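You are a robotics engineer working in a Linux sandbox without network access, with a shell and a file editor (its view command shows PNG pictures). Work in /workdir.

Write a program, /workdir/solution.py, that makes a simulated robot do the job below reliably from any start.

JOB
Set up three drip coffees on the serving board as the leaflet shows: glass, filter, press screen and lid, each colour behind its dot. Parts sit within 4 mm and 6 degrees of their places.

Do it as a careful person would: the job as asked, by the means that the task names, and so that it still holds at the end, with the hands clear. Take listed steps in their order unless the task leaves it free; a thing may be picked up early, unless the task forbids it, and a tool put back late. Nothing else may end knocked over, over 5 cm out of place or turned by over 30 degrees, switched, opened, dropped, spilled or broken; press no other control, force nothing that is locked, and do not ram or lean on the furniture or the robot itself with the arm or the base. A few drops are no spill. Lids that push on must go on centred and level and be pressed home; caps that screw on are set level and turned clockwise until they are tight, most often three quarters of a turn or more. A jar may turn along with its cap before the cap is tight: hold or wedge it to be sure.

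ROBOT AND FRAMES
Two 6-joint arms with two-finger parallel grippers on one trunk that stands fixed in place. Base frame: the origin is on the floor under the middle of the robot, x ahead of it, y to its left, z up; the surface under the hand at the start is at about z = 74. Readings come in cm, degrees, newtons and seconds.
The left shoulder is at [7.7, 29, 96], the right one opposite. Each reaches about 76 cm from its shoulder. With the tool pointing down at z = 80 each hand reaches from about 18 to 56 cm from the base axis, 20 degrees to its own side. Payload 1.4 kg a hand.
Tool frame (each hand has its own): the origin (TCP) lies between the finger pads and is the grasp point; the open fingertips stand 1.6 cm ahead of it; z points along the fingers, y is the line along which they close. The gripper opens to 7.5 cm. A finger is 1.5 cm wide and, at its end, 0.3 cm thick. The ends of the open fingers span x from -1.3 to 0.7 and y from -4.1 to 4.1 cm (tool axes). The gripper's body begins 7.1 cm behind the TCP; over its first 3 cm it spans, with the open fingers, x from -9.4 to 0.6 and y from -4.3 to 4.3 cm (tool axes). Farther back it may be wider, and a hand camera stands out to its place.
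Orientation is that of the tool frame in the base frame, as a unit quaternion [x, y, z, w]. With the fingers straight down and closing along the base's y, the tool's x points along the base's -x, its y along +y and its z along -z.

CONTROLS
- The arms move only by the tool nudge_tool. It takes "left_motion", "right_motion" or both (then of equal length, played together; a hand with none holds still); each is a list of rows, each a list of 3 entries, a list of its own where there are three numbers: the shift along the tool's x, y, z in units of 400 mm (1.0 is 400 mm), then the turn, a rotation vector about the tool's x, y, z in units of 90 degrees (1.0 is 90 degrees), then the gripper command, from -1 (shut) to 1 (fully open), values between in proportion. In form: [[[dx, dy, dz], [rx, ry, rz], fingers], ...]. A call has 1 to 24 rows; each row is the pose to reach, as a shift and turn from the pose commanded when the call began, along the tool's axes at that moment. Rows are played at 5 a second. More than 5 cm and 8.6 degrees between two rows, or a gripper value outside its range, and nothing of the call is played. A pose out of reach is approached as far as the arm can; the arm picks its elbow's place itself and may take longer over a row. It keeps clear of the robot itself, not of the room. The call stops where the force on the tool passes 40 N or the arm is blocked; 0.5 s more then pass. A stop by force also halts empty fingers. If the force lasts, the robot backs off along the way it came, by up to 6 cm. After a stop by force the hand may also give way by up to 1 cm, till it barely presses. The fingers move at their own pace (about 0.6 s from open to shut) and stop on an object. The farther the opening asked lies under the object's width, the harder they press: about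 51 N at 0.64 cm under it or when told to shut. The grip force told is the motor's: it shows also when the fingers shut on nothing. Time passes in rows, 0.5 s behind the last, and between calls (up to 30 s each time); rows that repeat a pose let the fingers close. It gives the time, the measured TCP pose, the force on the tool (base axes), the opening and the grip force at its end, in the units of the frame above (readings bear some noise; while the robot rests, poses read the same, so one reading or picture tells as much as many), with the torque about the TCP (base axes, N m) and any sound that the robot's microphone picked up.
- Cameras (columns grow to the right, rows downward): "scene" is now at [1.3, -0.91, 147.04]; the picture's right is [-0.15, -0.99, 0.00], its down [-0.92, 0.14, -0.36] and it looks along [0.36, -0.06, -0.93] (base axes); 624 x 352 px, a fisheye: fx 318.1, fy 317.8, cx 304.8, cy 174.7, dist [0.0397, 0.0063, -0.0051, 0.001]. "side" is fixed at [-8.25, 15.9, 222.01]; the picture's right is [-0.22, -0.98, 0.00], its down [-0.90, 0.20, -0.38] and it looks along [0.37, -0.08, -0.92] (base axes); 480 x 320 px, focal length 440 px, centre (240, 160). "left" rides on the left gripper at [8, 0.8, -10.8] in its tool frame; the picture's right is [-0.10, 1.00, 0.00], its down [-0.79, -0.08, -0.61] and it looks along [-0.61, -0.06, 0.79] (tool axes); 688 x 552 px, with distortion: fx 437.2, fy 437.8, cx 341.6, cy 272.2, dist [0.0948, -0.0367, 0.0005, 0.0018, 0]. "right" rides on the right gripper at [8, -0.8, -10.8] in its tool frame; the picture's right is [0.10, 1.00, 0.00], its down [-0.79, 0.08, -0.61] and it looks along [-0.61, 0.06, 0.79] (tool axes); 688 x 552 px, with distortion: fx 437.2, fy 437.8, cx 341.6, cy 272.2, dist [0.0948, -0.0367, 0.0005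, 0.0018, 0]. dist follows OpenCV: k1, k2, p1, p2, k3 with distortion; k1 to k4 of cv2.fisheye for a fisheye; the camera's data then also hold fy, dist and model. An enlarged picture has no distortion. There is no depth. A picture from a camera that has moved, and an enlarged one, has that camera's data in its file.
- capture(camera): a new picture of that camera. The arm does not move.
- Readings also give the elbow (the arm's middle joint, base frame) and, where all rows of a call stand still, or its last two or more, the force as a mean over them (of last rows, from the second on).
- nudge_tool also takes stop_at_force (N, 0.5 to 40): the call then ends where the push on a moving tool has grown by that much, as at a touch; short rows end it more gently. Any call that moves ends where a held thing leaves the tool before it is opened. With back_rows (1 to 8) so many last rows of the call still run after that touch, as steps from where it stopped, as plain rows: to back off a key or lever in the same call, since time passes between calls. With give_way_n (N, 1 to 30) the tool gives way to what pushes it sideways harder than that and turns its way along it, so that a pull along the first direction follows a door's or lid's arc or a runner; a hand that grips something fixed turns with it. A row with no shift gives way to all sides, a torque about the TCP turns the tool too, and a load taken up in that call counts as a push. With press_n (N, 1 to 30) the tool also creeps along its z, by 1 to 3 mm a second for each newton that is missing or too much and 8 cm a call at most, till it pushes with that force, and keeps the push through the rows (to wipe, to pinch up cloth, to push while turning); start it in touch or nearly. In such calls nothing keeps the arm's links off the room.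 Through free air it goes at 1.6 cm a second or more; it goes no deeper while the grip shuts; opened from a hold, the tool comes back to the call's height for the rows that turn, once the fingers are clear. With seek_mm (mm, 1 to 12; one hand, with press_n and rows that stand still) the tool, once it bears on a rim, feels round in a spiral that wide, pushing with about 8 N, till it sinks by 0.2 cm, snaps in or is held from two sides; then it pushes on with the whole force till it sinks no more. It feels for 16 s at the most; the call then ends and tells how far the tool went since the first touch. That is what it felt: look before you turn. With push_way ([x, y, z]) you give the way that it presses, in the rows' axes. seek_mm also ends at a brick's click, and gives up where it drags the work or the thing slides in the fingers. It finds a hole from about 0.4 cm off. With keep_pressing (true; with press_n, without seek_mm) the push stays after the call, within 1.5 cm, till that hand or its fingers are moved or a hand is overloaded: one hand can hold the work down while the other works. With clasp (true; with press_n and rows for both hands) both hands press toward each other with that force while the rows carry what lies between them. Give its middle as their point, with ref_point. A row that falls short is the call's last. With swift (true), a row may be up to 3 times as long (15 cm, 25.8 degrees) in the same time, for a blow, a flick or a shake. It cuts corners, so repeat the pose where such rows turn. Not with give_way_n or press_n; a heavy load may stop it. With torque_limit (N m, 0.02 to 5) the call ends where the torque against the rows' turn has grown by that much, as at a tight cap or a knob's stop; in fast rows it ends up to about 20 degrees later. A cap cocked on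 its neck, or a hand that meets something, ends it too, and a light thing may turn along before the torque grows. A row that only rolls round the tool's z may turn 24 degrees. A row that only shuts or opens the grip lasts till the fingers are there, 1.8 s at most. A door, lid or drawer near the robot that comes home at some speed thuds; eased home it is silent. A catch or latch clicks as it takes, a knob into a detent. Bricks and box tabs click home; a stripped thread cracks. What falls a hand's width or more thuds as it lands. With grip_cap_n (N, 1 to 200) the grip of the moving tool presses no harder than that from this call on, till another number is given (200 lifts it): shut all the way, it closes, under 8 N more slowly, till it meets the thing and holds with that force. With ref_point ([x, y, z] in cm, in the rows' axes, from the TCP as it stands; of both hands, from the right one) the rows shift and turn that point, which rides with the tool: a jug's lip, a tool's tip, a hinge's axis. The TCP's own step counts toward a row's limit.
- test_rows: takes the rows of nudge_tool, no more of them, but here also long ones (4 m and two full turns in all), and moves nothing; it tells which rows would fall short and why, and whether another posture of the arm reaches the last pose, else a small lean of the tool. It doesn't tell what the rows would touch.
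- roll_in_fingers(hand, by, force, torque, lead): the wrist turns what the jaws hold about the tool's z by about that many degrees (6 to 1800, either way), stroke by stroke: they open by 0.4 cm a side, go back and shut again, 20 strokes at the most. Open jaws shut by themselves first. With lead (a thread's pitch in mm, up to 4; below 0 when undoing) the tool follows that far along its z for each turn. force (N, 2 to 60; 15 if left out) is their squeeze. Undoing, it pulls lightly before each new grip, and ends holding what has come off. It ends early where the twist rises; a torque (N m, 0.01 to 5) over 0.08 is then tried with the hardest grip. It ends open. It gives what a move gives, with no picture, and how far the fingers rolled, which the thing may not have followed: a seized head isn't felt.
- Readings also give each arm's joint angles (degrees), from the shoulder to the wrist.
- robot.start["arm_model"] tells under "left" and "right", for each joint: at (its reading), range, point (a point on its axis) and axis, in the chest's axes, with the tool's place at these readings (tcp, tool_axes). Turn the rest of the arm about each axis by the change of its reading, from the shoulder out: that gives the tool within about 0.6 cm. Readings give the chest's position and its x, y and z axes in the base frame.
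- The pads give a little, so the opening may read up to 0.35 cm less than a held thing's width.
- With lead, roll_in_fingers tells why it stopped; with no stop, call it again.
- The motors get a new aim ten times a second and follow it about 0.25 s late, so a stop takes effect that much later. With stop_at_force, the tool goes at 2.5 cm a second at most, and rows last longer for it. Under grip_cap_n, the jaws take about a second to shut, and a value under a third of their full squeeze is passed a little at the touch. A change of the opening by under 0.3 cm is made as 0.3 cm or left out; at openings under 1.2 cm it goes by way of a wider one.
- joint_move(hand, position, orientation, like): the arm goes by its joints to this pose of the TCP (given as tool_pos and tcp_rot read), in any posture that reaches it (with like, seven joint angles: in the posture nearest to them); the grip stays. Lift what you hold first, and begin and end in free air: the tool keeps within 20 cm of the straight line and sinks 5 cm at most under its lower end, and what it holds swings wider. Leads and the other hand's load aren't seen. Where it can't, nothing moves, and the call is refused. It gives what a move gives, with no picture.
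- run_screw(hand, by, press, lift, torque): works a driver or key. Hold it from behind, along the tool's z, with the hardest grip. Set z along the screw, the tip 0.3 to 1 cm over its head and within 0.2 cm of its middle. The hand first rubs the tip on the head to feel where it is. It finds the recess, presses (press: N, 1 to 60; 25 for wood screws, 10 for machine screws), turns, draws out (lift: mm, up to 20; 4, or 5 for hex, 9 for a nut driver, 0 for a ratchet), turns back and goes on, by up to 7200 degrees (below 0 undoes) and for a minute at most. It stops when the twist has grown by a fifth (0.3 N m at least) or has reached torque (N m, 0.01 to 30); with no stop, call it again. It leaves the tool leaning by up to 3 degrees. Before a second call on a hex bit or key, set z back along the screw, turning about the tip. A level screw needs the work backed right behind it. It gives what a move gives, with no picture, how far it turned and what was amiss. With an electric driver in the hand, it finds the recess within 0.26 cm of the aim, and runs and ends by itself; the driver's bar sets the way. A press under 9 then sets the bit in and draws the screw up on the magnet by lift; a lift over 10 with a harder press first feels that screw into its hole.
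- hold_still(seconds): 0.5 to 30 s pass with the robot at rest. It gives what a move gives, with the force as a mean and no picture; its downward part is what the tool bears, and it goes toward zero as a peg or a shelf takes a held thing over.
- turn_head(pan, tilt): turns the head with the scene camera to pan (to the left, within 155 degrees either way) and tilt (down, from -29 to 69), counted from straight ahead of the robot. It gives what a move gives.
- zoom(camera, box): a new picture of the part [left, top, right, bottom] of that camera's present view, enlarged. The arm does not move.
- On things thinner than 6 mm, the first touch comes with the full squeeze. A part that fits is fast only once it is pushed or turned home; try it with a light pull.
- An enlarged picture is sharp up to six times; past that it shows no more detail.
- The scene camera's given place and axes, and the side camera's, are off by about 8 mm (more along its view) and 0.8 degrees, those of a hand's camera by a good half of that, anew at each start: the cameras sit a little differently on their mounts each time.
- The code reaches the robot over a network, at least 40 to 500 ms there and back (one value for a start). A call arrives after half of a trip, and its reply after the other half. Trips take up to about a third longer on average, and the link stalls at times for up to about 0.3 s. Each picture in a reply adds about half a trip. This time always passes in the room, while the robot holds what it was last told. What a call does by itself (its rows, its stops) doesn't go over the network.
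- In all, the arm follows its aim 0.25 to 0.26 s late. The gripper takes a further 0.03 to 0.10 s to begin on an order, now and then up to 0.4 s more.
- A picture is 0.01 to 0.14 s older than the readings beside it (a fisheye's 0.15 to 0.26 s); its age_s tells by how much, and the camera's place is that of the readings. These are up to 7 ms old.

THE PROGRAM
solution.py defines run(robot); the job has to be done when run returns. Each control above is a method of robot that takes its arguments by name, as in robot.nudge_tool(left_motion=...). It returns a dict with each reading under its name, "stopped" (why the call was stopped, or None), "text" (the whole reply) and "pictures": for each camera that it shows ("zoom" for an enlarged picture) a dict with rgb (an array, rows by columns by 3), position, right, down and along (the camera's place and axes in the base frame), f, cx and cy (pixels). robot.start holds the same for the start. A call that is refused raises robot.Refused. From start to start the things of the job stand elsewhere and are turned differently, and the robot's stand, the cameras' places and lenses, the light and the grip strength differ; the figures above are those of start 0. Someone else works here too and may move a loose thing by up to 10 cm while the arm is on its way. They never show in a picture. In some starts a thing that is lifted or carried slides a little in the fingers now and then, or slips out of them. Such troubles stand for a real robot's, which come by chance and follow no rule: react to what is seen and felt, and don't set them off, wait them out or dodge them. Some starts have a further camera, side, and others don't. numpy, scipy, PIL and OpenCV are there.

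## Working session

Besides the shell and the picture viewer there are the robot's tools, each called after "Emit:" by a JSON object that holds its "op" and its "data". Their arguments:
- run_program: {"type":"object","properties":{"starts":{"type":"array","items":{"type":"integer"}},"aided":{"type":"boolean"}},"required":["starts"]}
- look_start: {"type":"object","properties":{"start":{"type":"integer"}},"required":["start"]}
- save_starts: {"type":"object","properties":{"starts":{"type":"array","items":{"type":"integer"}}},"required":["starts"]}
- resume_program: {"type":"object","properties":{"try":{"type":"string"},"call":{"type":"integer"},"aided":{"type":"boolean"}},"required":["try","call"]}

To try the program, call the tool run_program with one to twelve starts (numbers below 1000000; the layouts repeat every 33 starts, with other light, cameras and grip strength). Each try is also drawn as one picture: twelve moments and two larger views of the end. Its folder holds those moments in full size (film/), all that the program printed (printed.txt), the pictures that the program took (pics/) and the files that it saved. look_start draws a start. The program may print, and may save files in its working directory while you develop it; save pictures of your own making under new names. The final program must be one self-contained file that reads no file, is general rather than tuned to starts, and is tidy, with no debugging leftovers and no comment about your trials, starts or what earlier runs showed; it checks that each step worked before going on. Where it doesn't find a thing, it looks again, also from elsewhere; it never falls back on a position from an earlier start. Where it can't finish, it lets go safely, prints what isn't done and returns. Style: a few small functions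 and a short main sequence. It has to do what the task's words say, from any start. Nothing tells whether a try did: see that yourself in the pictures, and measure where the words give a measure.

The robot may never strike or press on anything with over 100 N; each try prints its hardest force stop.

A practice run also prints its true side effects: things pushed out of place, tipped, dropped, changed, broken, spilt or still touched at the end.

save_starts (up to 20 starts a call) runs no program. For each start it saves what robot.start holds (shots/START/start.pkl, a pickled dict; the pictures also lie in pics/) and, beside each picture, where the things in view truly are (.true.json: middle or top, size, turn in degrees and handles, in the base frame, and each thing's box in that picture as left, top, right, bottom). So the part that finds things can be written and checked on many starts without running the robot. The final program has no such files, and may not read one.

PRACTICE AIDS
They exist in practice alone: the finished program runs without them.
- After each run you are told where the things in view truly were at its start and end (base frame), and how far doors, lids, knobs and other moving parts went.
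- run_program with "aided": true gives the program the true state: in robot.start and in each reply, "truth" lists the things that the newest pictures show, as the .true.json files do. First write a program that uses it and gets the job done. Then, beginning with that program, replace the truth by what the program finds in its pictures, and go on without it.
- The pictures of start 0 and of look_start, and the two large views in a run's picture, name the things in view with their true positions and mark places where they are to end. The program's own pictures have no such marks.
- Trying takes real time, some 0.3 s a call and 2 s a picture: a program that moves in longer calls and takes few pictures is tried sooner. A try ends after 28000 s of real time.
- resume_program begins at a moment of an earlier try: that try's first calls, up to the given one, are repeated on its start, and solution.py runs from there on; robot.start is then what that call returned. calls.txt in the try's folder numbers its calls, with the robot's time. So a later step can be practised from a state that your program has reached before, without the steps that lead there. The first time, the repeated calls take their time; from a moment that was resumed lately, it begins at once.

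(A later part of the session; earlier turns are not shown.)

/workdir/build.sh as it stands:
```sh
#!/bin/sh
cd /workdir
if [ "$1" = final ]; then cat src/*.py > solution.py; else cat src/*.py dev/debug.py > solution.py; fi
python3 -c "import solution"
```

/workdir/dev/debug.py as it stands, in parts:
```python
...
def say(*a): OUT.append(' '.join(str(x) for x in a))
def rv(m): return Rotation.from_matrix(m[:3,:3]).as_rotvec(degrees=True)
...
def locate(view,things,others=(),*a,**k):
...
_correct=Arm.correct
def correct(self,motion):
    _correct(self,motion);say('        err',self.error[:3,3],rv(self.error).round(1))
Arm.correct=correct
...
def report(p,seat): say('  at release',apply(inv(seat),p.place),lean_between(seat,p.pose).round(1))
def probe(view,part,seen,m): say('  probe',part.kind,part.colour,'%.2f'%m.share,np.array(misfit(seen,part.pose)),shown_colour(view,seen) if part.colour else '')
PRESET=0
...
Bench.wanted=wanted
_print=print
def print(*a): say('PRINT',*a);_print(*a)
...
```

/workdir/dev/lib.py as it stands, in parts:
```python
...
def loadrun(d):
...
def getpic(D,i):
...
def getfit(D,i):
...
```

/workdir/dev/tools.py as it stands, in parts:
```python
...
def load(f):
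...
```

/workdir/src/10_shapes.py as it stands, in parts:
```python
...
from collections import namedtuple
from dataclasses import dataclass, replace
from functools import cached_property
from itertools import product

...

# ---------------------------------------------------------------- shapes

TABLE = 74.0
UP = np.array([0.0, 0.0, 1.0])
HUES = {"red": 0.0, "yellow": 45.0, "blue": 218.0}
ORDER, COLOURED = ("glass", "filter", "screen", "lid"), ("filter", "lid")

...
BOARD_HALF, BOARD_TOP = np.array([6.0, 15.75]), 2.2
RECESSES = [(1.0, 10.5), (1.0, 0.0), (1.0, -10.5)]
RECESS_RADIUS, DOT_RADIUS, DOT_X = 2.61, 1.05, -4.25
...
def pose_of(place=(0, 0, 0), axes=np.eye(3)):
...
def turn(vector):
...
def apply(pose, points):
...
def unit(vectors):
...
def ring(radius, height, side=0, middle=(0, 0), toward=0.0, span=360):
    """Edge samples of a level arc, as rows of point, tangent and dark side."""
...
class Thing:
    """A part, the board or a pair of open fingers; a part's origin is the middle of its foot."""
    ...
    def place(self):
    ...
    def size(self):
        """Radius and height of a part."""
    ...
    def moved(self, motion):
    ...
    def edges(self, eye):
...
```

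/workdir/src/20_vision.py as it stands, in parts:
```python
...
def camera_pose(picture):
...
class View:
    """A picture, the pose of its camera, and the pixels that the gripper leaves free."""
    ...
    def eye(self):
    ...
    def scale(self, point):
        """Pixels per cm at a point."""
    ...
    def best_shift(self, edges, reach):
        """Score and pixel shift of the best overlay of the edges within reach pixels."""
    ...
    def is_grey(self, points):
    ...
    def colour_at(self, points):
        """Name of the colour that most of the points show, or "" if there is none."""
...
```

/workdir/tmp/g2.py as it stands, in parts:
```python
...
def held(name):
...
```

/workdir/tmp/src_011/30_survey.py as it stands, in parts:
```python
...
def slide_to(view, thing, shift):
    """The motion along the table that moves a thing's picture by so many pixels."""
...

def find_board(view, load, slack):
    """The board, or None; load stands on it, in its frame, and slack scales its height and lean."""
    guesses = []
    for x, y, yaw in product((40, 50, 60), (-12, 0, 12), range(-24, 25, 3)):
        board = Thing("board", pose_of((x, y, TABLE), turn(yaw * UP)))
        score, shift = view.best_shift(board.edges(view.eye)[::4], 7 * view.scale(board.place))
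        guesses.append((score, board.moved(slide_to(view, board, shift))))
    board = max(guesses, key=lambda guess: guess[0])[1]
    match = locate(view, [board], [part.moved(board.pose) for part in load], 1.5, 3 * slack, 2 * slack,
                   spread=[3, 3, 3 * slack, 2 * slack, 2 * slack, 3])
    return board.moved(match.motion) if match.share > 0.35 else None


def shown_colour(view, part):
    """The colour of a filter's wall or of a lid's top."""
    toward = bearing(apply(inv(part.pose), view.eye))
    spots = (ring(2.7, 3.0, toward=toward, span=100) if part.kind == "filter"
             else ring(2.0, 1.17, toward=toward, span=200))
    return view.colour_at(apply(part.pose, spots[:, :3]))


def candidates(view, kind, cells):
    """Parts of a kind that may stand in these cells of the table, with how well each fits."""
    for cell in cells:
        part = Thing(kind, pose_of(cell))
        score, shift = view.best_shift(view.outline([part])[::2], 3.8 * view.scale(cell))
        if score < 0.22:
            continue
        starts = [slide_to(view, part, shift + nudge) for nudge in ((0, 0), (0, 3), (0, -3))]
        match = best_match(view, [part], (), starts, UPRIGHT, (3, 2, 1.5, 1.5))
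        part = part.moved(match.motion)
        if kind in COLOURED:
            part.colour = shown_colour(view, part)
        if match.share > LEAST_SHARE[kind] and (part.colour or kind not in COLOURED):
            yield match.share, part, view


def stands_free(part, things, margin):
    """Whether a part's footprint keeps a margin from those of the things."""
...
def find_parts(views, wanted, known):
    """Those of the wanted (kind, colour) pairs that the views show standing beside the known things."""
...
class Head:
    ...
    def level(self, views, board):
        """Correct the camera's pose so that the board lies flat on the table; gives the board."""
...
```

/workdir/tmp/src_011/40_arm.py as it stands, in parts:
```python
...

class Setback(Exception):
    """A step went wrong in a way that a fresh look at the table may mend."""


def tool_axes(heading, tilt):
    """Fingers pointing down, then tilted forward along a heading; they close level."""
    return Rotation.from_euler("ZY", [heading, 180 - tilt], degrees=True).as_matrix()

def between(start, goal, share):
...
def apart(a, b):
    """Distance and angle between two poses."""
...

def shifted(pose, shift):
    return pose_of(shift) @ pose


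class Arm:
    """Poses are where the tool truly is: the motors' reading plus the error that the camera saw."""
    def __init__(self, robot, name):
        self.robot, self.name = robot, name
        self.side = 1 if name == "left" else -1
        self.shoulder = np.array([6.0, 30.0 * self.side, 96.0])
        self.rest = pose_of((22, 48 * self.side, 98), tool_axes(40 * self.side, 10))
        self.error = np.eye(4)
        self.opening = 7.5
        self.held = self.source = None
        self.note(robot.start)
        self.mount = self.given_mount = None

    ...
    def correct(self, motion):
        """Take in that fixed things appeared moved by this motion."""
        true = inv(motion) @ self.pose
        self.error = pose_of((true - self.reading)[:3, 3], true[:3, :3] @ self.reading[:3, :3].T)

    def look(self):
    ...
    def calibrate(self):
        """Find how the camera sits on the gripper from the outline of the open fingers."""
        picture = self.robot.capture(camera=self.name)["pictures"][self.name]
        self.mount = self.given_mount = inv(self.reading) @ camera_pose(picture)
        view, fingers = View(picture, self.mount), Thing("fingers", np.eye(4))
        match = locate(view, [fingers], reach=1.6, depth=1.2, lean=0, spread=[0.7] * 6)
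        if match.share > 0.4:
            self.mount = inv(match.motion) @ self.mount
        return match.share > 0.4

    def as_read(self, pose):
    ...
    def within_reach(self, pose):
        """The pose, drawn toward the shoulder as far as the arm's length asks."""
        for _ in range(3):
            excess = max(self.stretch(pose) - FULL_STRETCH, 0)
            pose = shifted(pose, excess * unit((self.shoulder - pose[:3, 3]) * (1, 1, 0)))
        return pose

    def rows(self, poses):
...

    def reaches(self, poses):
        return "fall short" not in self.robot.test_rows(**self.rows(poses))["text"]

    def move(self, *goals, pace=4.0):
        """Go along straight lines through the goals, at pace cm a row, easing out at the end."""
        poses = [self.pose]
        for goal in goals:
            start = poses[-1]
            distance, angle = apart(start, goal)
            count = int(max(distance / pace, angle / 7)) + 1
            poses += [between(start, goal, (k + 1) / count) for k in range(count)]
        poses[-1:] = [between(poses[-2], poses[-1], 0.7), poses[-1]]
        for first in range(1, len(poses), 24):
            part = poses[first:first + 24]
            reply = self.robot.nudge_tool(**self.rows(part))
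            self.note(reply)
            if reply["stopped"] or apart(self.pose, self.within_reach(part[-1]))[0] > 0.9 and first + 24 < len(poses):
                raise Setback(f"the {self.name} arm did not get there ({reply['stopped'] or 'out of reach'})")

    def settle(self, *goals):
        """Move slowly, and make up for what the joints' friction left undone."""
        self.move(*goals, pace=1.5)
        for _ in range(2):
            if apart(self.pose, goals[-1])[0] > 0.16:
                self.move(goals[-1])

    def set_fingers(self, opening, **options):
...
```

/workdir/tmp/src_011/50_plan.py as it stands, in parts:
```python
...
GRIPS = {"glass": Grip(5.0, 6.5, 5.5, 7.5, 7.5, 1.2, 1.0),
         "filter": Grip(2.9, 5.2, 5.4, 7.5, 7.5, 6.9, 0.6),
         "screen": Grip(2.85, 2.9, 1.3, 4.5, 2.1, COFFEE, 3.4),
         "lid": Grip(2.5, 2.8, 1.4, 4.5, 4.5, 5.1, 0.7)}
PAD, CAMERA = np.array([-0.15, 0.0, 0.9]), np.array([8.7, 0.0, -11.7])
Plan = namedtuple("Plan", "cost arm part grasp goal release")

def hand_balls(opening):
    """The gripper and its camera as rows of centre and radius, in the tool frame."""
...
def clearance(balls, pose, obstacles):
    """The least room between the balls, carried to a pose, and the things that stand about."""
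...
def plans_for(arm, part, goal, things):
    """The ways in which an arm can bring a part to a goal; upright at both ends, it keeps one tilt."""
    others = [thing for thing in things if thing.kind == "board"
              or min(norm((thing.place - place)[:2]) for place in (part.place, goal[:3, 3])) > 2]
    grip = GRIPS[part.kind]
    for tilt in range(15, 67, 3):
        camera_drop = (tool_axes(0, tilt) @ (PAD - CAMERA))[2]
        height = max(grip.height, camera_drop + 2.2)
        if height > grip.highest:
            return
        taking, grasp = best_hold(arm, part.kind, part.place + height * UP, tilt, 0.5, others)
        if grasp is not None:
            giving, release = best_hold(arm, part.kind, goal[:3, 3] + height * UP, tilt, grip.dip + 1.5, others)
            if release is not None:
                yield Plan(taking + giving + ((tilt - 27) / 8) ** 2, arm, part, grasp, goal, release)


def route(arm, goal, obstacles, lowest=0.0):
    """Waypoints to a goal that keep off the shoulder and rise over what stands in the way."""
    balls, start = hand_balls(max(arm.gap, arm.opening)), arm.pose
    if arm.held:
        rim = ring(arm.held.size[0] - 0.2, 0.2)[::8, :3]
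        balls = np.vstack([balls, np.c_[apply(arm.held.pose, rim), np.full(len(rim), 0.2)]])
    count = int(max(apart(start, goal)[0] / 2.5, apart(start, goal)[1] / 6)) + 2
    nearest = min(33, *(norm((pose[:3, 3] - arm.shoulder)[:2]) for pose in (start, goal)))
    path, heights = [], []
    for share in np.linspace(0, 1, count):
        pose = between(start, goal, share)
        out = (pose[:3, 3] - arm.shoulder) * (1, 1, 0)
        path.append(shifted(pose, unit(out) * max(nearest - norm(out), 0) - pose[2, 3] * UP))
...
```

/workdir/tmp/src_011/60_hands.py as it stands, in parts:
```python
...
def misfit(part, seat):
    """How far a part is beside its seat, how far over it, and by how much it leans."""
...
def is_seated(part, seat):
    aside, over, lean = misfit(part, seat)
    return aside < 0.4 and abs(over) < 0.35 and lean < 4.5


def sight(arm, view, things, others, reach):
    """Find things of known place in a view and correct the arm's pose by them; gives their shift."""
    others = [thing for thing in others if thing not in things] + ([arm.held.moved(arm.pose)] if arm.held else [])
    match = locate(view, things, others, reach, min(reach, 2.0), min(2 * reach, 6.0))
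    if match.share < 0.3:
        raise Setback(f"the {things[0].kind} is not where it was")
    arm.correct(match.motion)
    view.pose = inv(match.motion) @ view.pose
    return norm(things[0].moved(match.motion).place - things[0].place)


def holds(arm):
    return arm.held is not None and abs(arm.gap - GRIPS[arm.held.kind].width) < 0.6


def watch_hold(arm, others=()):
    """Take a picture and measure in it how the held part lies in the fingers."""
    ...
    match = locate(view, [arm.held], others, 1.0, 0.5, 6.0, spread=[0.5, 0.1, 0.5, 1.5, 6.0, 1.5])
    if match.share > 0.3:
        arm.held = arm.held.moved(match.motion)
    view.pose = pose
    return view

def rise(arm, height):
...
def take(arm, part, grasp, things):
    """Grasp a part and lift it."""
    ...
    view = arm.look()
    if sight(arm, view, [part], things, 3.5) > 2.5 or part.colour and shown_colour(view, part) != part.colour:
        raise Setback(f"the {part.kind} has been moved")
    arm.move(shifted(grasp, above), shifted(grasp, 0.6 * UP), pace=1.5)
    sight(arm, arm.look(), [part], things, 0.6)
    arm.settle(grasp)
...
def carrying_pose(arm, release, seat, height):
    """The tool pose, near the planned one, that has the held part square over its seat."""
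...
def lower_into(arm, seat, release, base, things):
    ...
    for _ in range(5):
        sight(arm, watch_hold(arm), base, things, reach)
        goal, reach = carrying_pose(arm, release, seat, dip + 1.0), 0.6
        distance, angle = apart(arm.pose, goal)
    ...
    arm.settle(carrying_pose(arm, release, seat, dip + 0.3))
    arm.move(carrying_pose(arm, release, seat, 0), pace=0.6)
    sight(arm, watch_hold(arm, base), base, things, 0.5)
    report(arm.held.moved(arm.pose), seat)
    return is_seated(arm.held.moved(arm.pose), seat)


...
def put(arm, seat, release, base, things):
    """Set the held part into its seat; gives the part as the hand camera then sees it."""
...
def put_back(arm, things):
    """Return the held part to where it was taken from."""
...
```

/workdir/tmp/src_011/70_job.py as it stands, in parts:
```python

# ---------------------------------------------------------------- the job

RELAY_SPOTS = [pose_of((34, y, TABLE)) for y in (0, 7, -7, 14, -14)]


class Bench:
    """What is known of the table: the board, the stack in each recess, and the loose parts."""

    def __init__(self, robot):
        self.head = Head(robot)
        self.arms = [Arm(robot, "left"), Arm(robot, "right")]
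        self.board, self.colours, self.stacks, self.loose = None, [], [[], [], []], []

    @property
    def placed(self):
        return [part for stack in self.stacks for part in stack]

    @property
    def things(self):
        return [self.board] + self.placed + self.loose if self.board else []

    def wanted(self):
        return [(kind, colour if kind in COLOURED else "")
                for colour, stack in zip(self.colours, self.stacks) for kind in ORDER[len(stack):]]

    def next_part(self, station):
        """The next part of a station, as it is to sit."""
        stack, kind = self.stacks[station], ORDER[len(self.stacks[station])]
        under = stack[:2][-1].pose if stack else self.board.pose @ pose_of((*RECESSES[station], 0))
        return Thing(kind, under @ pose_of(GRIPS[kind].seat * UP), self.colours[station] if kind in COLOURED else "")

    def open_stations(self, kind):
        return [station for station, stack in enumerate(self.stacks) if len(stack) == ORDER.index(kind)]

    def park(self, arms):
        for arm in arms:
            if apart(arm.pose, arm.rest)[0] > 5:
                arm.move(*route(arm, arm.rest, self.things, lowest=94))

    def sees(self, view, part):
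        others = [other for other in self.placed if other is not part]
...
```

```bash
cd /workdir && python3 - <<'EOF'
def sub(f,a,b,n=1):
    s=open(f).read();assert s.count(a)>=1,(f,a);open(f,'w').write(s.replace(a,b) if n==0 else s.replace(a,b,n))
f='src/30_survey.py'
sub(f,'''def candidates(view, kind, cells):''','''def seen_at(view, part, others):
    """The part as the head sees it in or near its seat, or None."""
    match = locate(view, [part], others, 1.2, 0.0, 6.0, spread=[0.5, 0.5, 0.15, 5.0, 5.0, 0.2])
    seen = part.moved(match.motion)
    if part.kind in KNOBBED and not view.is_grey(apply(seen.pose, ring(0.3, seen.size[1])[:, :3])):
        return None
    fits = match.share > (0.56 if part.kind == "lid" else 0.38)
    return seen if fits and (not part.colour or shown_colour(view, seen) == part.colour) else None


def candidates(view, kind, cells):''')
sub('src/10_shapes.py','ORDER, COLOURED = ("glass", "filter", "screen", "lid"), ("filter", "lid")','ORDER, COLOURED, KNOBBED = ("glass", "filter", "screen", "lid"), ("filter", "lid"), ("screen", "lid")')
f='src/40_arm.py'
sub(f,'''        self.error = np.eye(4)
''','''        self.ready = pose_of((44, 22 * self.side, 94), tool_axes(-12 * self.side, 27))
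        self.error = np.eye(4)
''')
sub(f,'''        """Take in that fixed things appeared moved by this motion."""
        true = inv(motion) @ self.pose
        self.error = pose_of((true - self.reading)[:3, 3], true[:3, :3] @ self.reading[:3, :3].T)
''','''        """Take in that fixed things appeared moved by this motion, if the arm can be that far off."""
        true = inv(motion) @ self.pose
        distance, angle = apart(true, self.reading)
        if distance < 3.2 and angle < 12:
            self.error = pose_of((true - self.reading)[:3, 3], true[:3, :3] @ self.reading[:3, :3].T)
        return distance < 3.2 and angle < 12
''')
sub(f,'''        if match.share > 0.4:
            self.mount = inv(match.motion) @ self.mount
        return match.share > 0.4
''','''        if match.share > 0.35:
            self.mount = inv(match.motion) @ self.mount
''')
sub(f,'''    def reaches(self, poses):
        return "fall short" not in self.robot.test_rows(**self.rows(poses))["text"]
''','''    def reaches(self, first, second):
        return "fall short" not in self.robot.test_rows(**self.rows([self.ready, first, self.ready, second]))["text"]
''')
sub(f,'''        for _ in range(2):
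            if apart(self.pose, goals[-1])[0] > 0.16:
''','''        for _ in range(3):
            if apart(self.pose, goals[-1])[0] > 0.15:
''')
f='src/50_plan.py'
sub(f,"part.place + height * UP, tilt, 0.5","apply(part.pose, height * UP), tilt, 0.5")
s=open(f).read();s=s[:s.index('def route(')]
s+='''def drawn_in(arm, pose):
    """The pose, drawn toward the shoulder till it is well in front of the leaflet."""
    out = (pose[:3, 3] - arm.shoulder) * (1, 1, 0)
    return shifted(pose, -out * max(pose[0, 3] - LEAFLET_CLEAR, 0) / max(out[0], 1))


def route(arm, goal, obstacles, lowest=0.0):
    """Waypoints to a goal that keep off the shoulder and the leaflet, and rise over the obstacles."""
    balls, start = hand_balls(max(arm.gap, arm.opening)), arm.pose
    if arm.held:
        rim = ring(arm.held.size[0] - 0.2, -0.6)[::8, :3]
        balls = np.vstack([balls, np.c_[apply(arm.held.pose, rim), np.full(len(rim), 0.2)]])
    corners = [start, drawn_in(arm, start), drawn_in(arm, goal), goal]
    nearest = min(33, *(norm((pose[:3, 3] - arm.shoulder)[:2]) for pose in (start, goal)))
    path, heights = [], []
    for pose in [start] + steps_along(corners, 2.5, 6):
        out = (pose[:3, 3] - arm.shoulder) * (1, 1, 0)
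        path.append(shifted(pose, unit(out) * max(nearest - norm(out), 0) - pose[2, 3] * UP))
        height = max(pose[2, 3], lowest)
        while height < 104 and clearance(balls, arm.within_reach(shifted(path[-1], height * UP)), obstacles) < 2.2:
            height += 0.7
        heights.append(height)
    index = np.arange(len(path))
    slopes = 2.0 * np.maximum(abs(index[:, None] - index) - 1, 0)
    return [shifted(pose, height * UP) for pose, height in zip(path, (heights - slopes).max(1))] + [goal]
'''
s=s.replace('Plan = namedtuple','LEAFLET_CLEAR = 59.0\nPlan = namedtuple')
open(f,'w').write(s)
f='src/40_arm.py'
sub(f,'''def shifted(pose, shift):''','''def steps_along(corners, pace, swing):
    """Poses on the straight lines through the corners, at most pace cm and swing degrees apart."""
    poses = []
    for start, goal in zip(corners, corners[1:]):
        count = int(max(np.divide(apart(start, goal), (pace, swing))) + 0.99)
        poses += [between(start, goal, (k + 1) / count) for k in range(count)]
    return poses or corners[-1:]


def shifted(pose, shift):''')
sub(f,'''        poses = [self.pose]
        for goal in goals:
            start = poses[-1]
            distance, angle = apart(start, goal)
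            count = int(max(distance / pace, angle / 7)) + 1
            poses += [between(start, goal, (k + 1) / count) for k in range(count)]
''','''        poses = [self.pose] + steps_along([self.pose, *goals], pace, 7)
''')
f='src/60_hands.py'
sub(f,'''    aside, over, lean = misfit(part, seat)
    return aside < 0.4 and abs(over) < 0.35 and lean < 4.5
''','''    """Whether a part has sunk into its seat, whose walls then keep it within 0.25 cm of the middle."""
    aside, over, lean = misfit(part, seat)
    return aside < 0.8 and -0.8 < over < min(GRIPS[part.kind].dip - 0.27, 0.7) and lean < 4.5
''')
s=open(f).read()
a=s.index('def sight(');b=s.index('def holds(')
s=s[:a]+'''def sight(arm, view, things, others, reach):
    """Find things of known place in a view, and correct the arm's pose by them."""
    others = [thing for thing in others if thing not in things] + ([arm.held.moved(arm.pose)] if arm.held else [])
    match = locate(view, things, others, reach, min(reach, 2.0), min(2 * reach, 6.0))
    if match.share < 0.32 or not arm.correct(match.motion):
        raise Setback(f"the {things[0].kind} is not where it was")
    view.pose = inv(match.motion) @ view.pose


'''+s[b:]
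s=s.replace('''    if match.share > 0.3:
        arm.held = arm.held.moved(match.motion)
''','''    if not others and match.share < 0.52:
        slid = locate(view, [arm.held], (), 3.0, 2.0, 18.0, spread=[1.5, 0.1, 1.5, 1.5, 15.0, 1.5])
        match = slid if slid.merit > match.merit + 0.04 else match
    if match.share > 0.33:
        arm.held = arm.held.moved(match.motion)
    elif not others:
        raise Setback(f"the {arm.held.kind} cannot be made out in the fingers")
''')
s=s.replace('''    if sight(arm, view, [part], things, 3.5) > 2.5 or part.colour and shown_colour(view, part) != part.colour:
        raise Setback(f"the {part.kind} has been moved")
''','''    sight(arm, view, [part], things, 3.5)
    if part.colour and shown_colour(view, part) != part.colour:
        raise Setback(f"the {part.kind} has another colour")
''')
s=s.replace('''    arm.move(carrying_pose(arm, release, seat, 0), pace=0.6)
    sight(arm, watch_hold(arm, base), base, things, 0.5)
''','''    arm.move(carrying_pose(arm, release, seat, 0), pace=0.6)
    sight(arm, watch_hold(arm, base), base, things, 0.5)
    if is_seated(arm.held.moved(arm.pose), seat) and misfit(arm.held.moved(arm.pose), seat)[0] > 0.15:
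        arm.settle(carrying_pose(arm, release, seat, 0))
''')
s=s.replace('''    watch_hold(arm)
    arm.move(*[carrying_pose(arm, grasp''','''    with suppress(Setback):
        watch_hold(arm)
    arm.move(*[carrying_pose(arm, grasp''')
open(f,'w').write(s)
sub('src/10_shapes.py','from dataclasses','from contextlib import suppress\nfrom dataclasses')
open('src/70_job.py','w').write('''

# ---------------------------------------------------------------- the job

ROUNDS = 30
RELAY_SPOTS = [pose_of((34, y, TABLE)) for y in (0, 7, -7, 14, -14)]


def toward(start, goal, limit):
    """An upright pose like start, shifted along the table toward the goal by limit cm at most."""
    way = (goal - start)[:3, 3] * (1, 1, 0)
    return shifted(start, unit(way) * min(norm(way), limit))


class Bench:
    """What is known of the table: the board, the stack in each recess, and the loose parts."""

    def __init__(self, robot):
        self.head = Head(robot)
        self.arms = [Arm(robot, "left"), Arm(robot, "right")]
        self.board, self.colours, self.stacks, self.loose = None, [], [[], [], []], []
        self.misses, self.chance = 0, np.random.default_rng(0)

    @property
    def placed(self):
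        return [part for stack in self.stacks for part in stack]

    @property
    def things(self):
        return [self.board] + self.placed + self.loose if self.board else []

    def wanted(self):
        return [(kind, colour if kind in COLOURED else "")
                for colour, stack in zip(self.colours, self.stacks) for kind in ORDER[len(stack):]]

    def open_stations(self, kind):
        return [station for station, stack in enumerate(self.stacks) if len(stack) == ORDER.index(kind)]

    def next_part(self, station, stack):
        """The part that goes on a stack, as near the recess's axis as what bears it allows."""
        kind, axis = ORDER[len(stack)], self.board.pose @ pose_of((*RECESSES[station], 0))
        under = toward(stack[:2][-1].pose, axis, 0.12) if stack else axis
        return Thing(kind, shifted(under, GRIPS[kind].seat * UP), self.colours[station] if kind in COLOURED else "")

    def park(self, arms):
        for arm in arms:
            if apart(arm.pose, arm.rest)[0] > 5:
                arm.move(*route(arm, arm.rest, self.things, lowest=94))

    def clear_hands(self):
        """Put back what is held, and draw both hands off the table."""
        for arm in self.arms:
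            if holds(arm):
                put_back(arm, self.things)
            elif arm.opening == 0:
                arm.held = None
                arm.set_fingers(min(arm.gap + 1.0, 7.5))
            if apart(arm.pose, arm.rest)[0] > 5 and arm.pose[2, 3] < 93:
                rise(arm, 4)
        self.park(self.arms)

    def read_board(self, views):
        if self.board is None:
            board = self.head.level(views, find_board(views[0], [], 1.0))
            self.colours = dot_colours(views[0], board)
        else:
            board = find_board(views[0], [part.moved(inv(self.board.pose)) for part in self.placed], 0.02)
            self.stacks = [[part.moved(board.pose @ inv(self.board.pose)) for part in stack] for stack in self.stacks]
        self.board = board

    def read_stack(self, view, station):
        """Take a station's stack to be what the head sees; gives its top part if that sits askew."""
        stack = list(self.stacks[station])
        beside = [part for part in self.placed if part not in stack]
        while len(stack) < len(ORDER):
            stack.append(self.next_part(station, stack))
        glass, cup, screen, lid = seen = [seen_at(view, part, beside + stack[:k]) for k, part in enumerate(stack)]
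        height = 4 if lid else 3 if cup and screen else 2 if cup else 1 if glass else 0
        askew = height > 0 and not is_seated(seen[height - 1], stack[height - 1].pose)
        self.stacks[station] = stack[:height - askew]
        return [seen[height - 1]] if askew else []

    def survey(self):
        views = self.head.views((0, 14, -14)[self.misses // 2 % 3], [(50, y, 76) for y in (0, 38, -38)], 105)
        self.read_board(views)
        self.loose = [part for station in range(3) for part in self.read_stack(views[0], station)]
        self.loose += find_parts(views, self.missing(), self.things)

    def missing(self):
        wanted = self.wanted()
        for part in self.loose:
            wanted.remove((part.kind, part.colour))
        return wanted

    def plans(self, part, goal):
        return [plan for arm in self.arms for plan in plans_for(arm, part, goal, self.things)]

    def options(self, kind):
        """Plans with their stations: easy ones first, then those by way of a relay spot, then the rest.

        Far stations come before near ones. After misses chance has a say, so that other plans get a turn.
        """
        def ranked(options):
            return [option[1:] for option in sorted(options, key=lambda option: option[0]
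                                                    + self.chance.uniform(0, 2 * max(self.misses - 1, 0)))]

        jobs = [(part, self.next_part(station, self.stacks[station]).pose, station)
                for station in self.open_stations(kind)
                for part in self.loose if part.kind == kind and part.colour in ("", self.colours[station])]
        direct = [(plan.cost - 0.7 * abs(goal[1, 3] - 50 * np.sign(part.place[1] - self.board.place[1])), plan, station)
                  for part, goal, station in jobs for plan in self.plans(part, goal)]
        yield from ranked(option for option in direct if option[1].cost < 13)
        relays = []
        for (part, goal, _), spot in product(jobs, RELAY_SPOTS):
            resting = replace(part, pose=spot)
            if stands_free(resting, self.things, 2.0) and not part.relayed:
                onward = min([plan.cost for plan in self.plans(resting, goal)], default=np.inf)
                relays += [(plan.cost + onward, plan, None) for plan in self.plans(part, spot) if onward < 13]
        yield from ranked(relays)
        yield from ranked(option for option in direct if option[1].cost >= 13)

    def choose(self, kind):
        for plan, station in islice(self.options(kind), 40):
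            self.park([arm for arm in self.arms if arm is not plan.arm])
            if plan.arm.reaches(plan.grasp, plan.release):
                return plan, station
        raise Setback(f"no {kind} is found within reach")

    def work(self):
        """Bring the parts of the first kind that is wanted to their places, or one to a relay spot."""
        kind = ORDER[min(len(stack) for stack in self.stacks)]
        while self.open_stations(kind):
            plan, station = self.choose(kind)
            take(plan.arm, plan.part, plan.grasp, self.things)
            self.loose.remove(plan.part)
            base = ([] if station is None else self.stacks[station][:2][::-1]) + [self.board]
            part = put(plan.arm, plan.goal, plan.release, base, self.things)
            if station is None:
                self.loose.append(part)
                return
            if not is_seated(part, plan.goal):
                raise Setback(f"the {kind} does not look seated")
            self.stacks[station].append(replace(part, pose=toward(plan.goal, part.pose, 0.25)))
            self.misses = 0


def run(robot):
    bench = Bench(robot)
    for arm in bench.arms:
        arm.calibrate()
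    for _ in range(ROUNDS):
        try:
            bench.clear_hands()
            bench.survey()
            if not bench.wanted():
                return
            bench.work()
        except (Setback, robot.Refused) as setback:
            print(f"Looking again: {setback}.")
            bench.misses += 1
            if bench.misses > 6:
                break
    with suppress(Setback, robot.Refused):
        bench.clear_hands()
    print("Not done:", ", ".join(f"{colour} {kind}".strip() for kind, colour in bench.wanted()) or "all of it")
''')
sub('src/70_job.py',' and not part.relayed:',' and norm(part.place - spot[:3, 3]) > 10:')
sub('src/10_shapes.py','import product','import islice, product')
f='src/30_survey.py'
sub(f,'"""The board, or None; load','"""The board; load')
sub(f,'''    return board.moved(match.motion) if match.share > 0.35 else None
''','''    if match.share < 0.35:
        raise Setback("the board is not found")
    return board.moved(match.motion)


def dot_colours(view, board):
    colours = [view.colour_at(apply(board.pose, ring(0.5, BOARD_TOP, 0, (DOT_X, y))[:, :3])) for _, y in RECESSES]
    if sorted(colours) != sorted(HUES):
        raise Setback("the dots cannot be told apart")
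    return colours
''')
sub('src/40_arm.py','''class Setback(Exception):
    """A step went wrong in a way that a fresh look at the table may mend."""


''','')
sub('src/10_shapes.py','''# ---------------------------------------------------------------- shapes
''','''
class Setback(Exception):
    """A step went wrong in a way that a fresh look at the table may mend."""


# ---------------------------------------------------------------- shapes
''')
f='dev/debug.py'
sub(f,"    _correct(self,motion);say('        err',self.error[:3,3],rv(self.error).round(1))","    ok=_correct(self,motion);say('        err',self.error[:3,3],rv(self.error).round(1),'' if ok else 'REJECTED');return ok")
s=open(f).read();a=s.index('def probe(');b=s.index('_print=print')
s=s[:a]+'''_survey=Bench.survey
def survey(self):
    _survey(self);say('SURVEY',self.board.place,[len(x) for x in self.stacks],'missing',self.missing(),'off-table',[(p.kind,p.place,round(misfit(p,np.eye(4))[2])) for p in self.loose if p.place[2]>74.5 or misfit(p,np.eye(4))[2]>3])
Bench.survey=survey
'''+s[b:]
open(f,'w').write(s)
EOF
./build.sh && cat dev/plansim.py | cut -c1-170
```

```text
exec(open('/workdir/dev/lib.py').read())
import time,types
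from multiprocessing import Pool
BOARDS={2:(48.7,2),5:(53.7,7),30:(53.7,-3),12:None,15:(48.7,12),17:(53.7,7),31:(48.7,-8)}
def one(s):
    st=pickle.load(open(f'shots/{s}/start.pkl','rb'));B=Bench(types.SimpleNamespace(start=st));T=truth0(s)
    b=[c for n,c in T if n=='board']
    if b:b=b[0][:2]
    else:
        L=[c[1] for n,c in T if n in COLOURED[:1]+ORDER[:1]];R=[c[1] for n,c in T if n in ORDER[2:]];b=BOARDS.get(s) or (48.7,np.clip((min(L)+max(R))/2,-8,12))
    B.board=Thing('board',pose_of((*b,74)));B.colours=['red','yellow','blue'];o=f'{s:2d} {np.round(b)} ';rng=np.random.default_rng(s)
    for k in ORDER:
        P=[c for n,c in T if n==k];cols=list(rng.permutation(B.colours))
        B.loose+=[Thing(k,pose_of((c[0],c[1],74)),cols.pop() if k in COLOURED else '') for c in P]
    t=time.time()
    for k in ORDER:
        o+='| '
        while B.open_stations(k):
            p,stn=next(B.options(k),(None,None))
            if p is None:
                o+='NONE ';[B.stacks[i].append(B.next_part(i)) for i in B.open_stations(k)];break
            o+=f"{p.arm.name[0]}{'R' if stn is None else stn}:{np.degrees(np.arccos(-p.grasp[2,2])):.0f}({p.cost:.0f}) "
            B.loose.remove(p.part)
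            if stn is None:B.loose.append(replace(p.part,pose=p.goal))
            else:B.stacks[stn].append(B.next_part(stn))
    return o+' t%.0f'%(time.time()-t)
for o in Pool(2).imap(one,range(33)):print(o)
```

```bash
cd /workdir && python3 - <<'EOF'
def sub(f,a,b,n=1):
    s=open(f).read();assert s.count(a)>=1,(f,a);open(f,'w').write(s.replace(a,b) if n==0 else s.replace(a,b,n))
f='src/70_job.py'
sub(f,' and norm(part.place - spot[:3, 3]) > 10:',':')
sub(f,'''            if apart(arm.pose, arm.rest)[0] > 5 and arm.pose[2, 3] < 93:
                rise(arm, 4)
        self.park(self.arms)
''','''        self.park(self.arms)
        for arm in self.arms:
            if arm.mount is None:
                arm.calibrate()
''')
sub(f,'''    for arm in bench.arms:
        arm.calibrate()
    for _ in range(ROUNDS):''','''    for _ in range(ROUNDS):''')
sub(f,'''                self.loose.append(part)
                return
''','''                self.loose.append(part)
                self.misses += 1
                return
''')
sub('dev/plansim.py','B.next_part(i)','B.next_part(i,B.stacks[i])')
sub('dev/plansim.py','B.next_part(stn)','B.next_part(stn,B.stacks[stn])')
EOF
./build.sh && cat > tmp/w5.py <<'EOF'
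exec(open('/workdir/dev/lib.py').read())
import types
from multiprocessing import Pool
def one(d):
    D=loadrun(d);s=int(d.split('start')[-1]);out=''
    B=Bench(types.SimpleNamespace(start=pickle.load(open(f'shots/{s%33}/start.pkl','rb'))))
    first=[i for i,f in enumerate(D['fits']) if f['who']=='find_board'][0]
    v=getfit(D,first)[0];B.read_board([v]);out+=f'{d} {B.board.place} {B.colours}\n'
    for pic in sorted({f['pic'] for f in D['fits'] if f['who']=='sees'})[1:]:
        p=getpic(D,pic);v=View(p,camera_pose(p)@B.head.mount);B.read_board([v])
        L=[x for st in range(3) for x in B.read_stack(v,st)]
        out+=f"   {[len(x) for x in B.stacks]} {B.board.place} {[(x.kind,round(misfit(x,np.eye(4))[2],1)) for x in L] or ''}"
    return out
for o in Pool(2).imap(one,sorted(glob.glob('runs/011_*'))):print(o)
EOF
python3 tmp/w5.py
```

```text
multiprocessing.pool.RemoteTraceback: 
"""
Traceback (most recent call last):
  File "/workdir/tmp/w5.py", line 10, in one
    p=getpic(D,pic);v=View(p,camera_pose(p)@B.head.mount);B.read_board([v])
                                                          ~~~~~~~~~~~~^^^^^
  File "/workdir/src/70_job.py", line 68, in read_board
    board = find_board(views[0], [part.moved(inv(self.board.pose)) for part in self.placed], 0.02)
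  File "/workdir/src/30_survey.py", line 27, in find_board
    raise Setback("the board is not found")
Setback: the board is not found
"""

The above exception was the direct cause of the following exception:

Traceback (most recent call last):
  File "/workdir/tmp/w5.py", line 14, in <module>
    for o in Pool(2).imap(one,sorted(glob.glob('runs/011_*'))):print(o)
             ~~~~~~~~~~~~^^^^^^^^^^^^^^^^^^^^^^^^^^^^^^^^^^^^^
Setback: the board is not found
```

```bash
cd /workdir && cat > tmp/w6.py <<'EOF'
exec(open('/workdir/dev/lib.py').read())
import types
from multiprocessing import Pool
_loc=locate
def one(d):
    global locate
    D=loadrun(d);s=int(d.split('start')[-1]);out=''
    B=Bench(types.SimpleNamespace(start=pickle.load(open(f'shots/{s%33}/start.pkl','rb'))))
    first=[i for i,f in enumerate(D['fits']) if f['who']=='find_board'][0]
    v=getfit(D,first)[0];B.read_board([v]);out+=f'{d} {B.board.place} {B.colours}\n'
    def locate(v,T,*a,**k):
        nonlocal out
        m=_loc(v,T,*a,**k)
        if T[0].kind=='board': out+=f' <{T[0].place[:2]} {m.share:.2f}>'
        return m
    for pic in sorted({f['pic'] for f in D['fits'] if f['who']=='sees'})[1:]:
        p=getpic(D,pic);v=View(p,camera_pose(p)@B.head.mount)
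        try:B.read_board([v])
        except Setback: out+='FAIL'
        L=[x for st in range(3) for x in B.read_stack(v,st)]
        out+=f" {''.join(str(len(x)) for x in B.stacks)} {[(x.kind,round(misfit(x,np.eye(4))[2],1)) for x in L] or ''}"
    locate=_loc
    return out
for o in Pool(2).imap(one,sorted(glob.glob('runs/011_*'))):print(o)
EOF
python3 tmp/w6.py
```

```text
runs/011_start1 [49.17  1.24 74.  ] ['red', 'yellow', 'blue']
 <[48.81  1.2 ] 0.51> 111  <[48.81  1.  ] 0.76> 112  <[48.81  1.  ] 0.76> 122  <[58.    0.45] 0.26>FAIL 222  <[49.04  1.01] 0.72> 333  <[49.04  1.01] 0.72> 444 
runs/011_start10 [48.2  -7.93 74.  ] ['red', 'yellow', 'blue']
 <[47.88 -7.72] 0.48> 111  <[47.88 -7.72] 0.75> 111  <[47.88 -7.72] 0.70> 222  <[47.88 -7.72] 0.75> 332  <[47.88 -7.72] 0.73> 332  <[47.88 -7.72] 0.73> 332 
runs/011_start3 [48.1   1.37 74.  ] ['red', 'yellow', 'blue']
 <[47.9  1.4] 0.85> 000  <[47.9  1.4] 0.86> 000  <[47.67  1.2 ] 0.54> 111  <[47.9  1.2] 0.70> 222  <[47.9  1.2] 0.73> 333  <[47.9  1.2] 0.73> 444 
runs/011_start30 [53.69 -3.27 74.  ] ['red', 'yellow', 'blue']
 <[53.14 -3.28] 0.53> 111  <[53.63 -3.5 ] 0.65> 122  <[61.61 -3.66] 0.30>FAIL 222  <[61.61 -3.66] 0.32>FAIL 222 
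runs/011_start4 [48.17  2.29 74.  ] ['red', 'yellow', 'blue']
 <[48.11  2.35] 0.76> 001  <[47.87  2.35] 0.60> 111  <[47.87  2.35] 0.74> 222  <[47.88  2.15] 0.78> 222  <[47.87  2.35] 0.79> 222 
runs/011_start5 [53.57  7.34 74.  ] ['red', 'yellow', 'blue']
 <[53.38  7.05] 0.65> 011  <[53.38  7.05] 0.82> 011  <[53.38  7.05] 0.67> 111  <[53.38  7.05] 0.73> 221  <[53.62  7.06] 0.71> 222  <[53.62  7.06] 0.72> 322  <[53.62  7.06] 0.72> 333  <[53.62  7.06] 0.72> 344  <[53.62  7.06] 0.72> 444 
runs/011_start6 [48.29 -2.64 74.  ] ['red', 'yellow', 'blue']
 <[48.13 -2.75] 0.51> 111  <[48.13 -2.75] 0.68> 222  <[48.13 -2.75] 0.71> 322  <[48.13 -2.75] 0.72> 333  <[48.13 -2.75] 0.71> 444 
runs/011_start7 [48.11  0.8  74.  ] ['red', 'yellow', 'blue']
 <[47.91  0.79] 0.74> 001  <[47.68  0.79] 0.59> 111  <[47.68  0.79] 0.76> 222  <[47.68  0.79] 0.82> 333  <[47.68  0.79] 0.81> 444 
```

```bash
cd /workdir && python3 - <<'EOF'
f='src/30_survey.py'
s=open(f).read();a=s.index('def find_board(');b=s.index('def dot_colours')
s=s[:a]+'''def find_board(view, load, slack):
    """The board; load stands on it, in its frame, and slack scales its height and lean."""
    fits = []
    for x in (40, 47, 54, 61):
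        guesses = []
        for y, yaw in product(range(-18, 19, 9), range(-24, 25, 3)):
            board = Thing("board", pose_of((x, y, TABLE), turn(yaw * UP)))
            score, shift = view.best_shift(board.edges(view.eye)[::6], 5 * view.scale(board.place))
            guesses.append((score, board.moved(slide_to(view, board, shift))))
        board = max(guesses, key=lambda guess: guess[0])[1]
        match = locate(view, [board], [part.moved(board.pose) for part in load], 1.5, 3 * slack, 2 * slack,
                       spread=[3, 3, 3 * slack, 2 * slack, 2 * slack, 3])
        fits.append((match.share, board.moved(match.motion)))
    share, board = max(fits, key=lambda fit: fit[0])
    if share < 0.4:
        raise Setback("the board is not found")
    return board


'''+s[b:]
open(f,'w').write(s)
EOF
sed -i "s/out+=f' <{T\[0\].place\[:2\]} {m.share:.2f}>'/out+=f' {m.share:.2f}'/" tmp/w6.py; time python3 tmp/w6.py | cut -c1-200; ./build.sh
```

```text
runs/011_start1 [49.17  1.24 74.  ] ['red', 'yellow', 'blue']
 0.18 0.51 0.51 0.29 111  0.18 0.82 0.81 0.25 112  0.19 0.77 0.26 0.24 122  0.21 0.70 0.25 0.23 222  0.21 0.72 0.32 0.22 333  0.22 0.66 0.24 0.22 444 
runs/011_start10 [48.2  -7.93 74.  ] ['red', 'yellow', 'blue']
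 0.16 0.48 0.48 0.24 111  0.25 0.68 0.65 0.16 111  0.25 0.58 0.17 0.19 222  0.21 0.60 0.24 0.23 332  0.18 0.66 0.24 0.20 332  0.27 0.60 0.25 0.25 332 
runs/011_start3 [48.1   1.34 74.  ] ['red', 'yellow', 'blue']
 0.25 0.85 0.85 0.27 000  0.18 0.86 0.86 0.25 000  0.17 0.54 0.54 0.23 111  0.19 0.69 0.24 0.29 222  0.23 0.72 0.32 0.27 333  0.27 0.67 0.32 0.25 444 
runs/011_start30 [53.69 -3.27 74.  ] ['red', 'yellow', 'blue']
 0.20 0.53 0.53 0.28 111  0.11 0.75 0.68 0.25 122  0.11 0.75 0.73 0.30 222  0.13 0.76 0.74 0.32 222 
runs/011_start4 [48.17  2.29 74.  ] ['red', 'yellow', 'blue']
 0.23 0.76 0.76 0.27 001  0.22 0.60 0.58 0.29 111  0.26 0.67 0.23 0.24 222  0.26 0.71 0.23 0.24 222  0.26 0.71 0.24 0.24 222 
runs/011_start5 [53.57  7.34 74.  ] ['red', 'yellow', 'blue']
 0.14 0.65 0.65 0.24 011  0.14 0.83 0.87 0.28 011  0.16 0.70 0.71 0.28 111  0.13 0.76 0.77 0.18 221  0.16 0.77 0.78 0.19 222  0.15 0.78 0.83 0.22 322  0.19 0.78 0.83 0.33 333  0.12 0.78 0.79 0.22 344 
runs/011_start6 [48.3  -2.65 74.  ] ['red', 'yellow', 'blue']
 0.16 0.51 0.51 0.26 111  0.17 0.68 0.21 0.21 222  0.26 0.71 0.29 0.24 322  0.18 0.72 0.30 0.23 333  0.19 0.71 0.29 0.24 444 
runs/011_start7 [48.11  0.8  74.  ] ['red', 'yellow', 'blue']
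 0.21 0.74 0.74 0.26 001  0.24 0.59 0.56 0.28 111  0.22 0.69 0.25 0.24 222  0.23 0.74 0.25 0.24 333  0.23 0.72 0.27 0.22 444 
real	0m56.307s
user	1m41.505s
sys	0m0.270s
```

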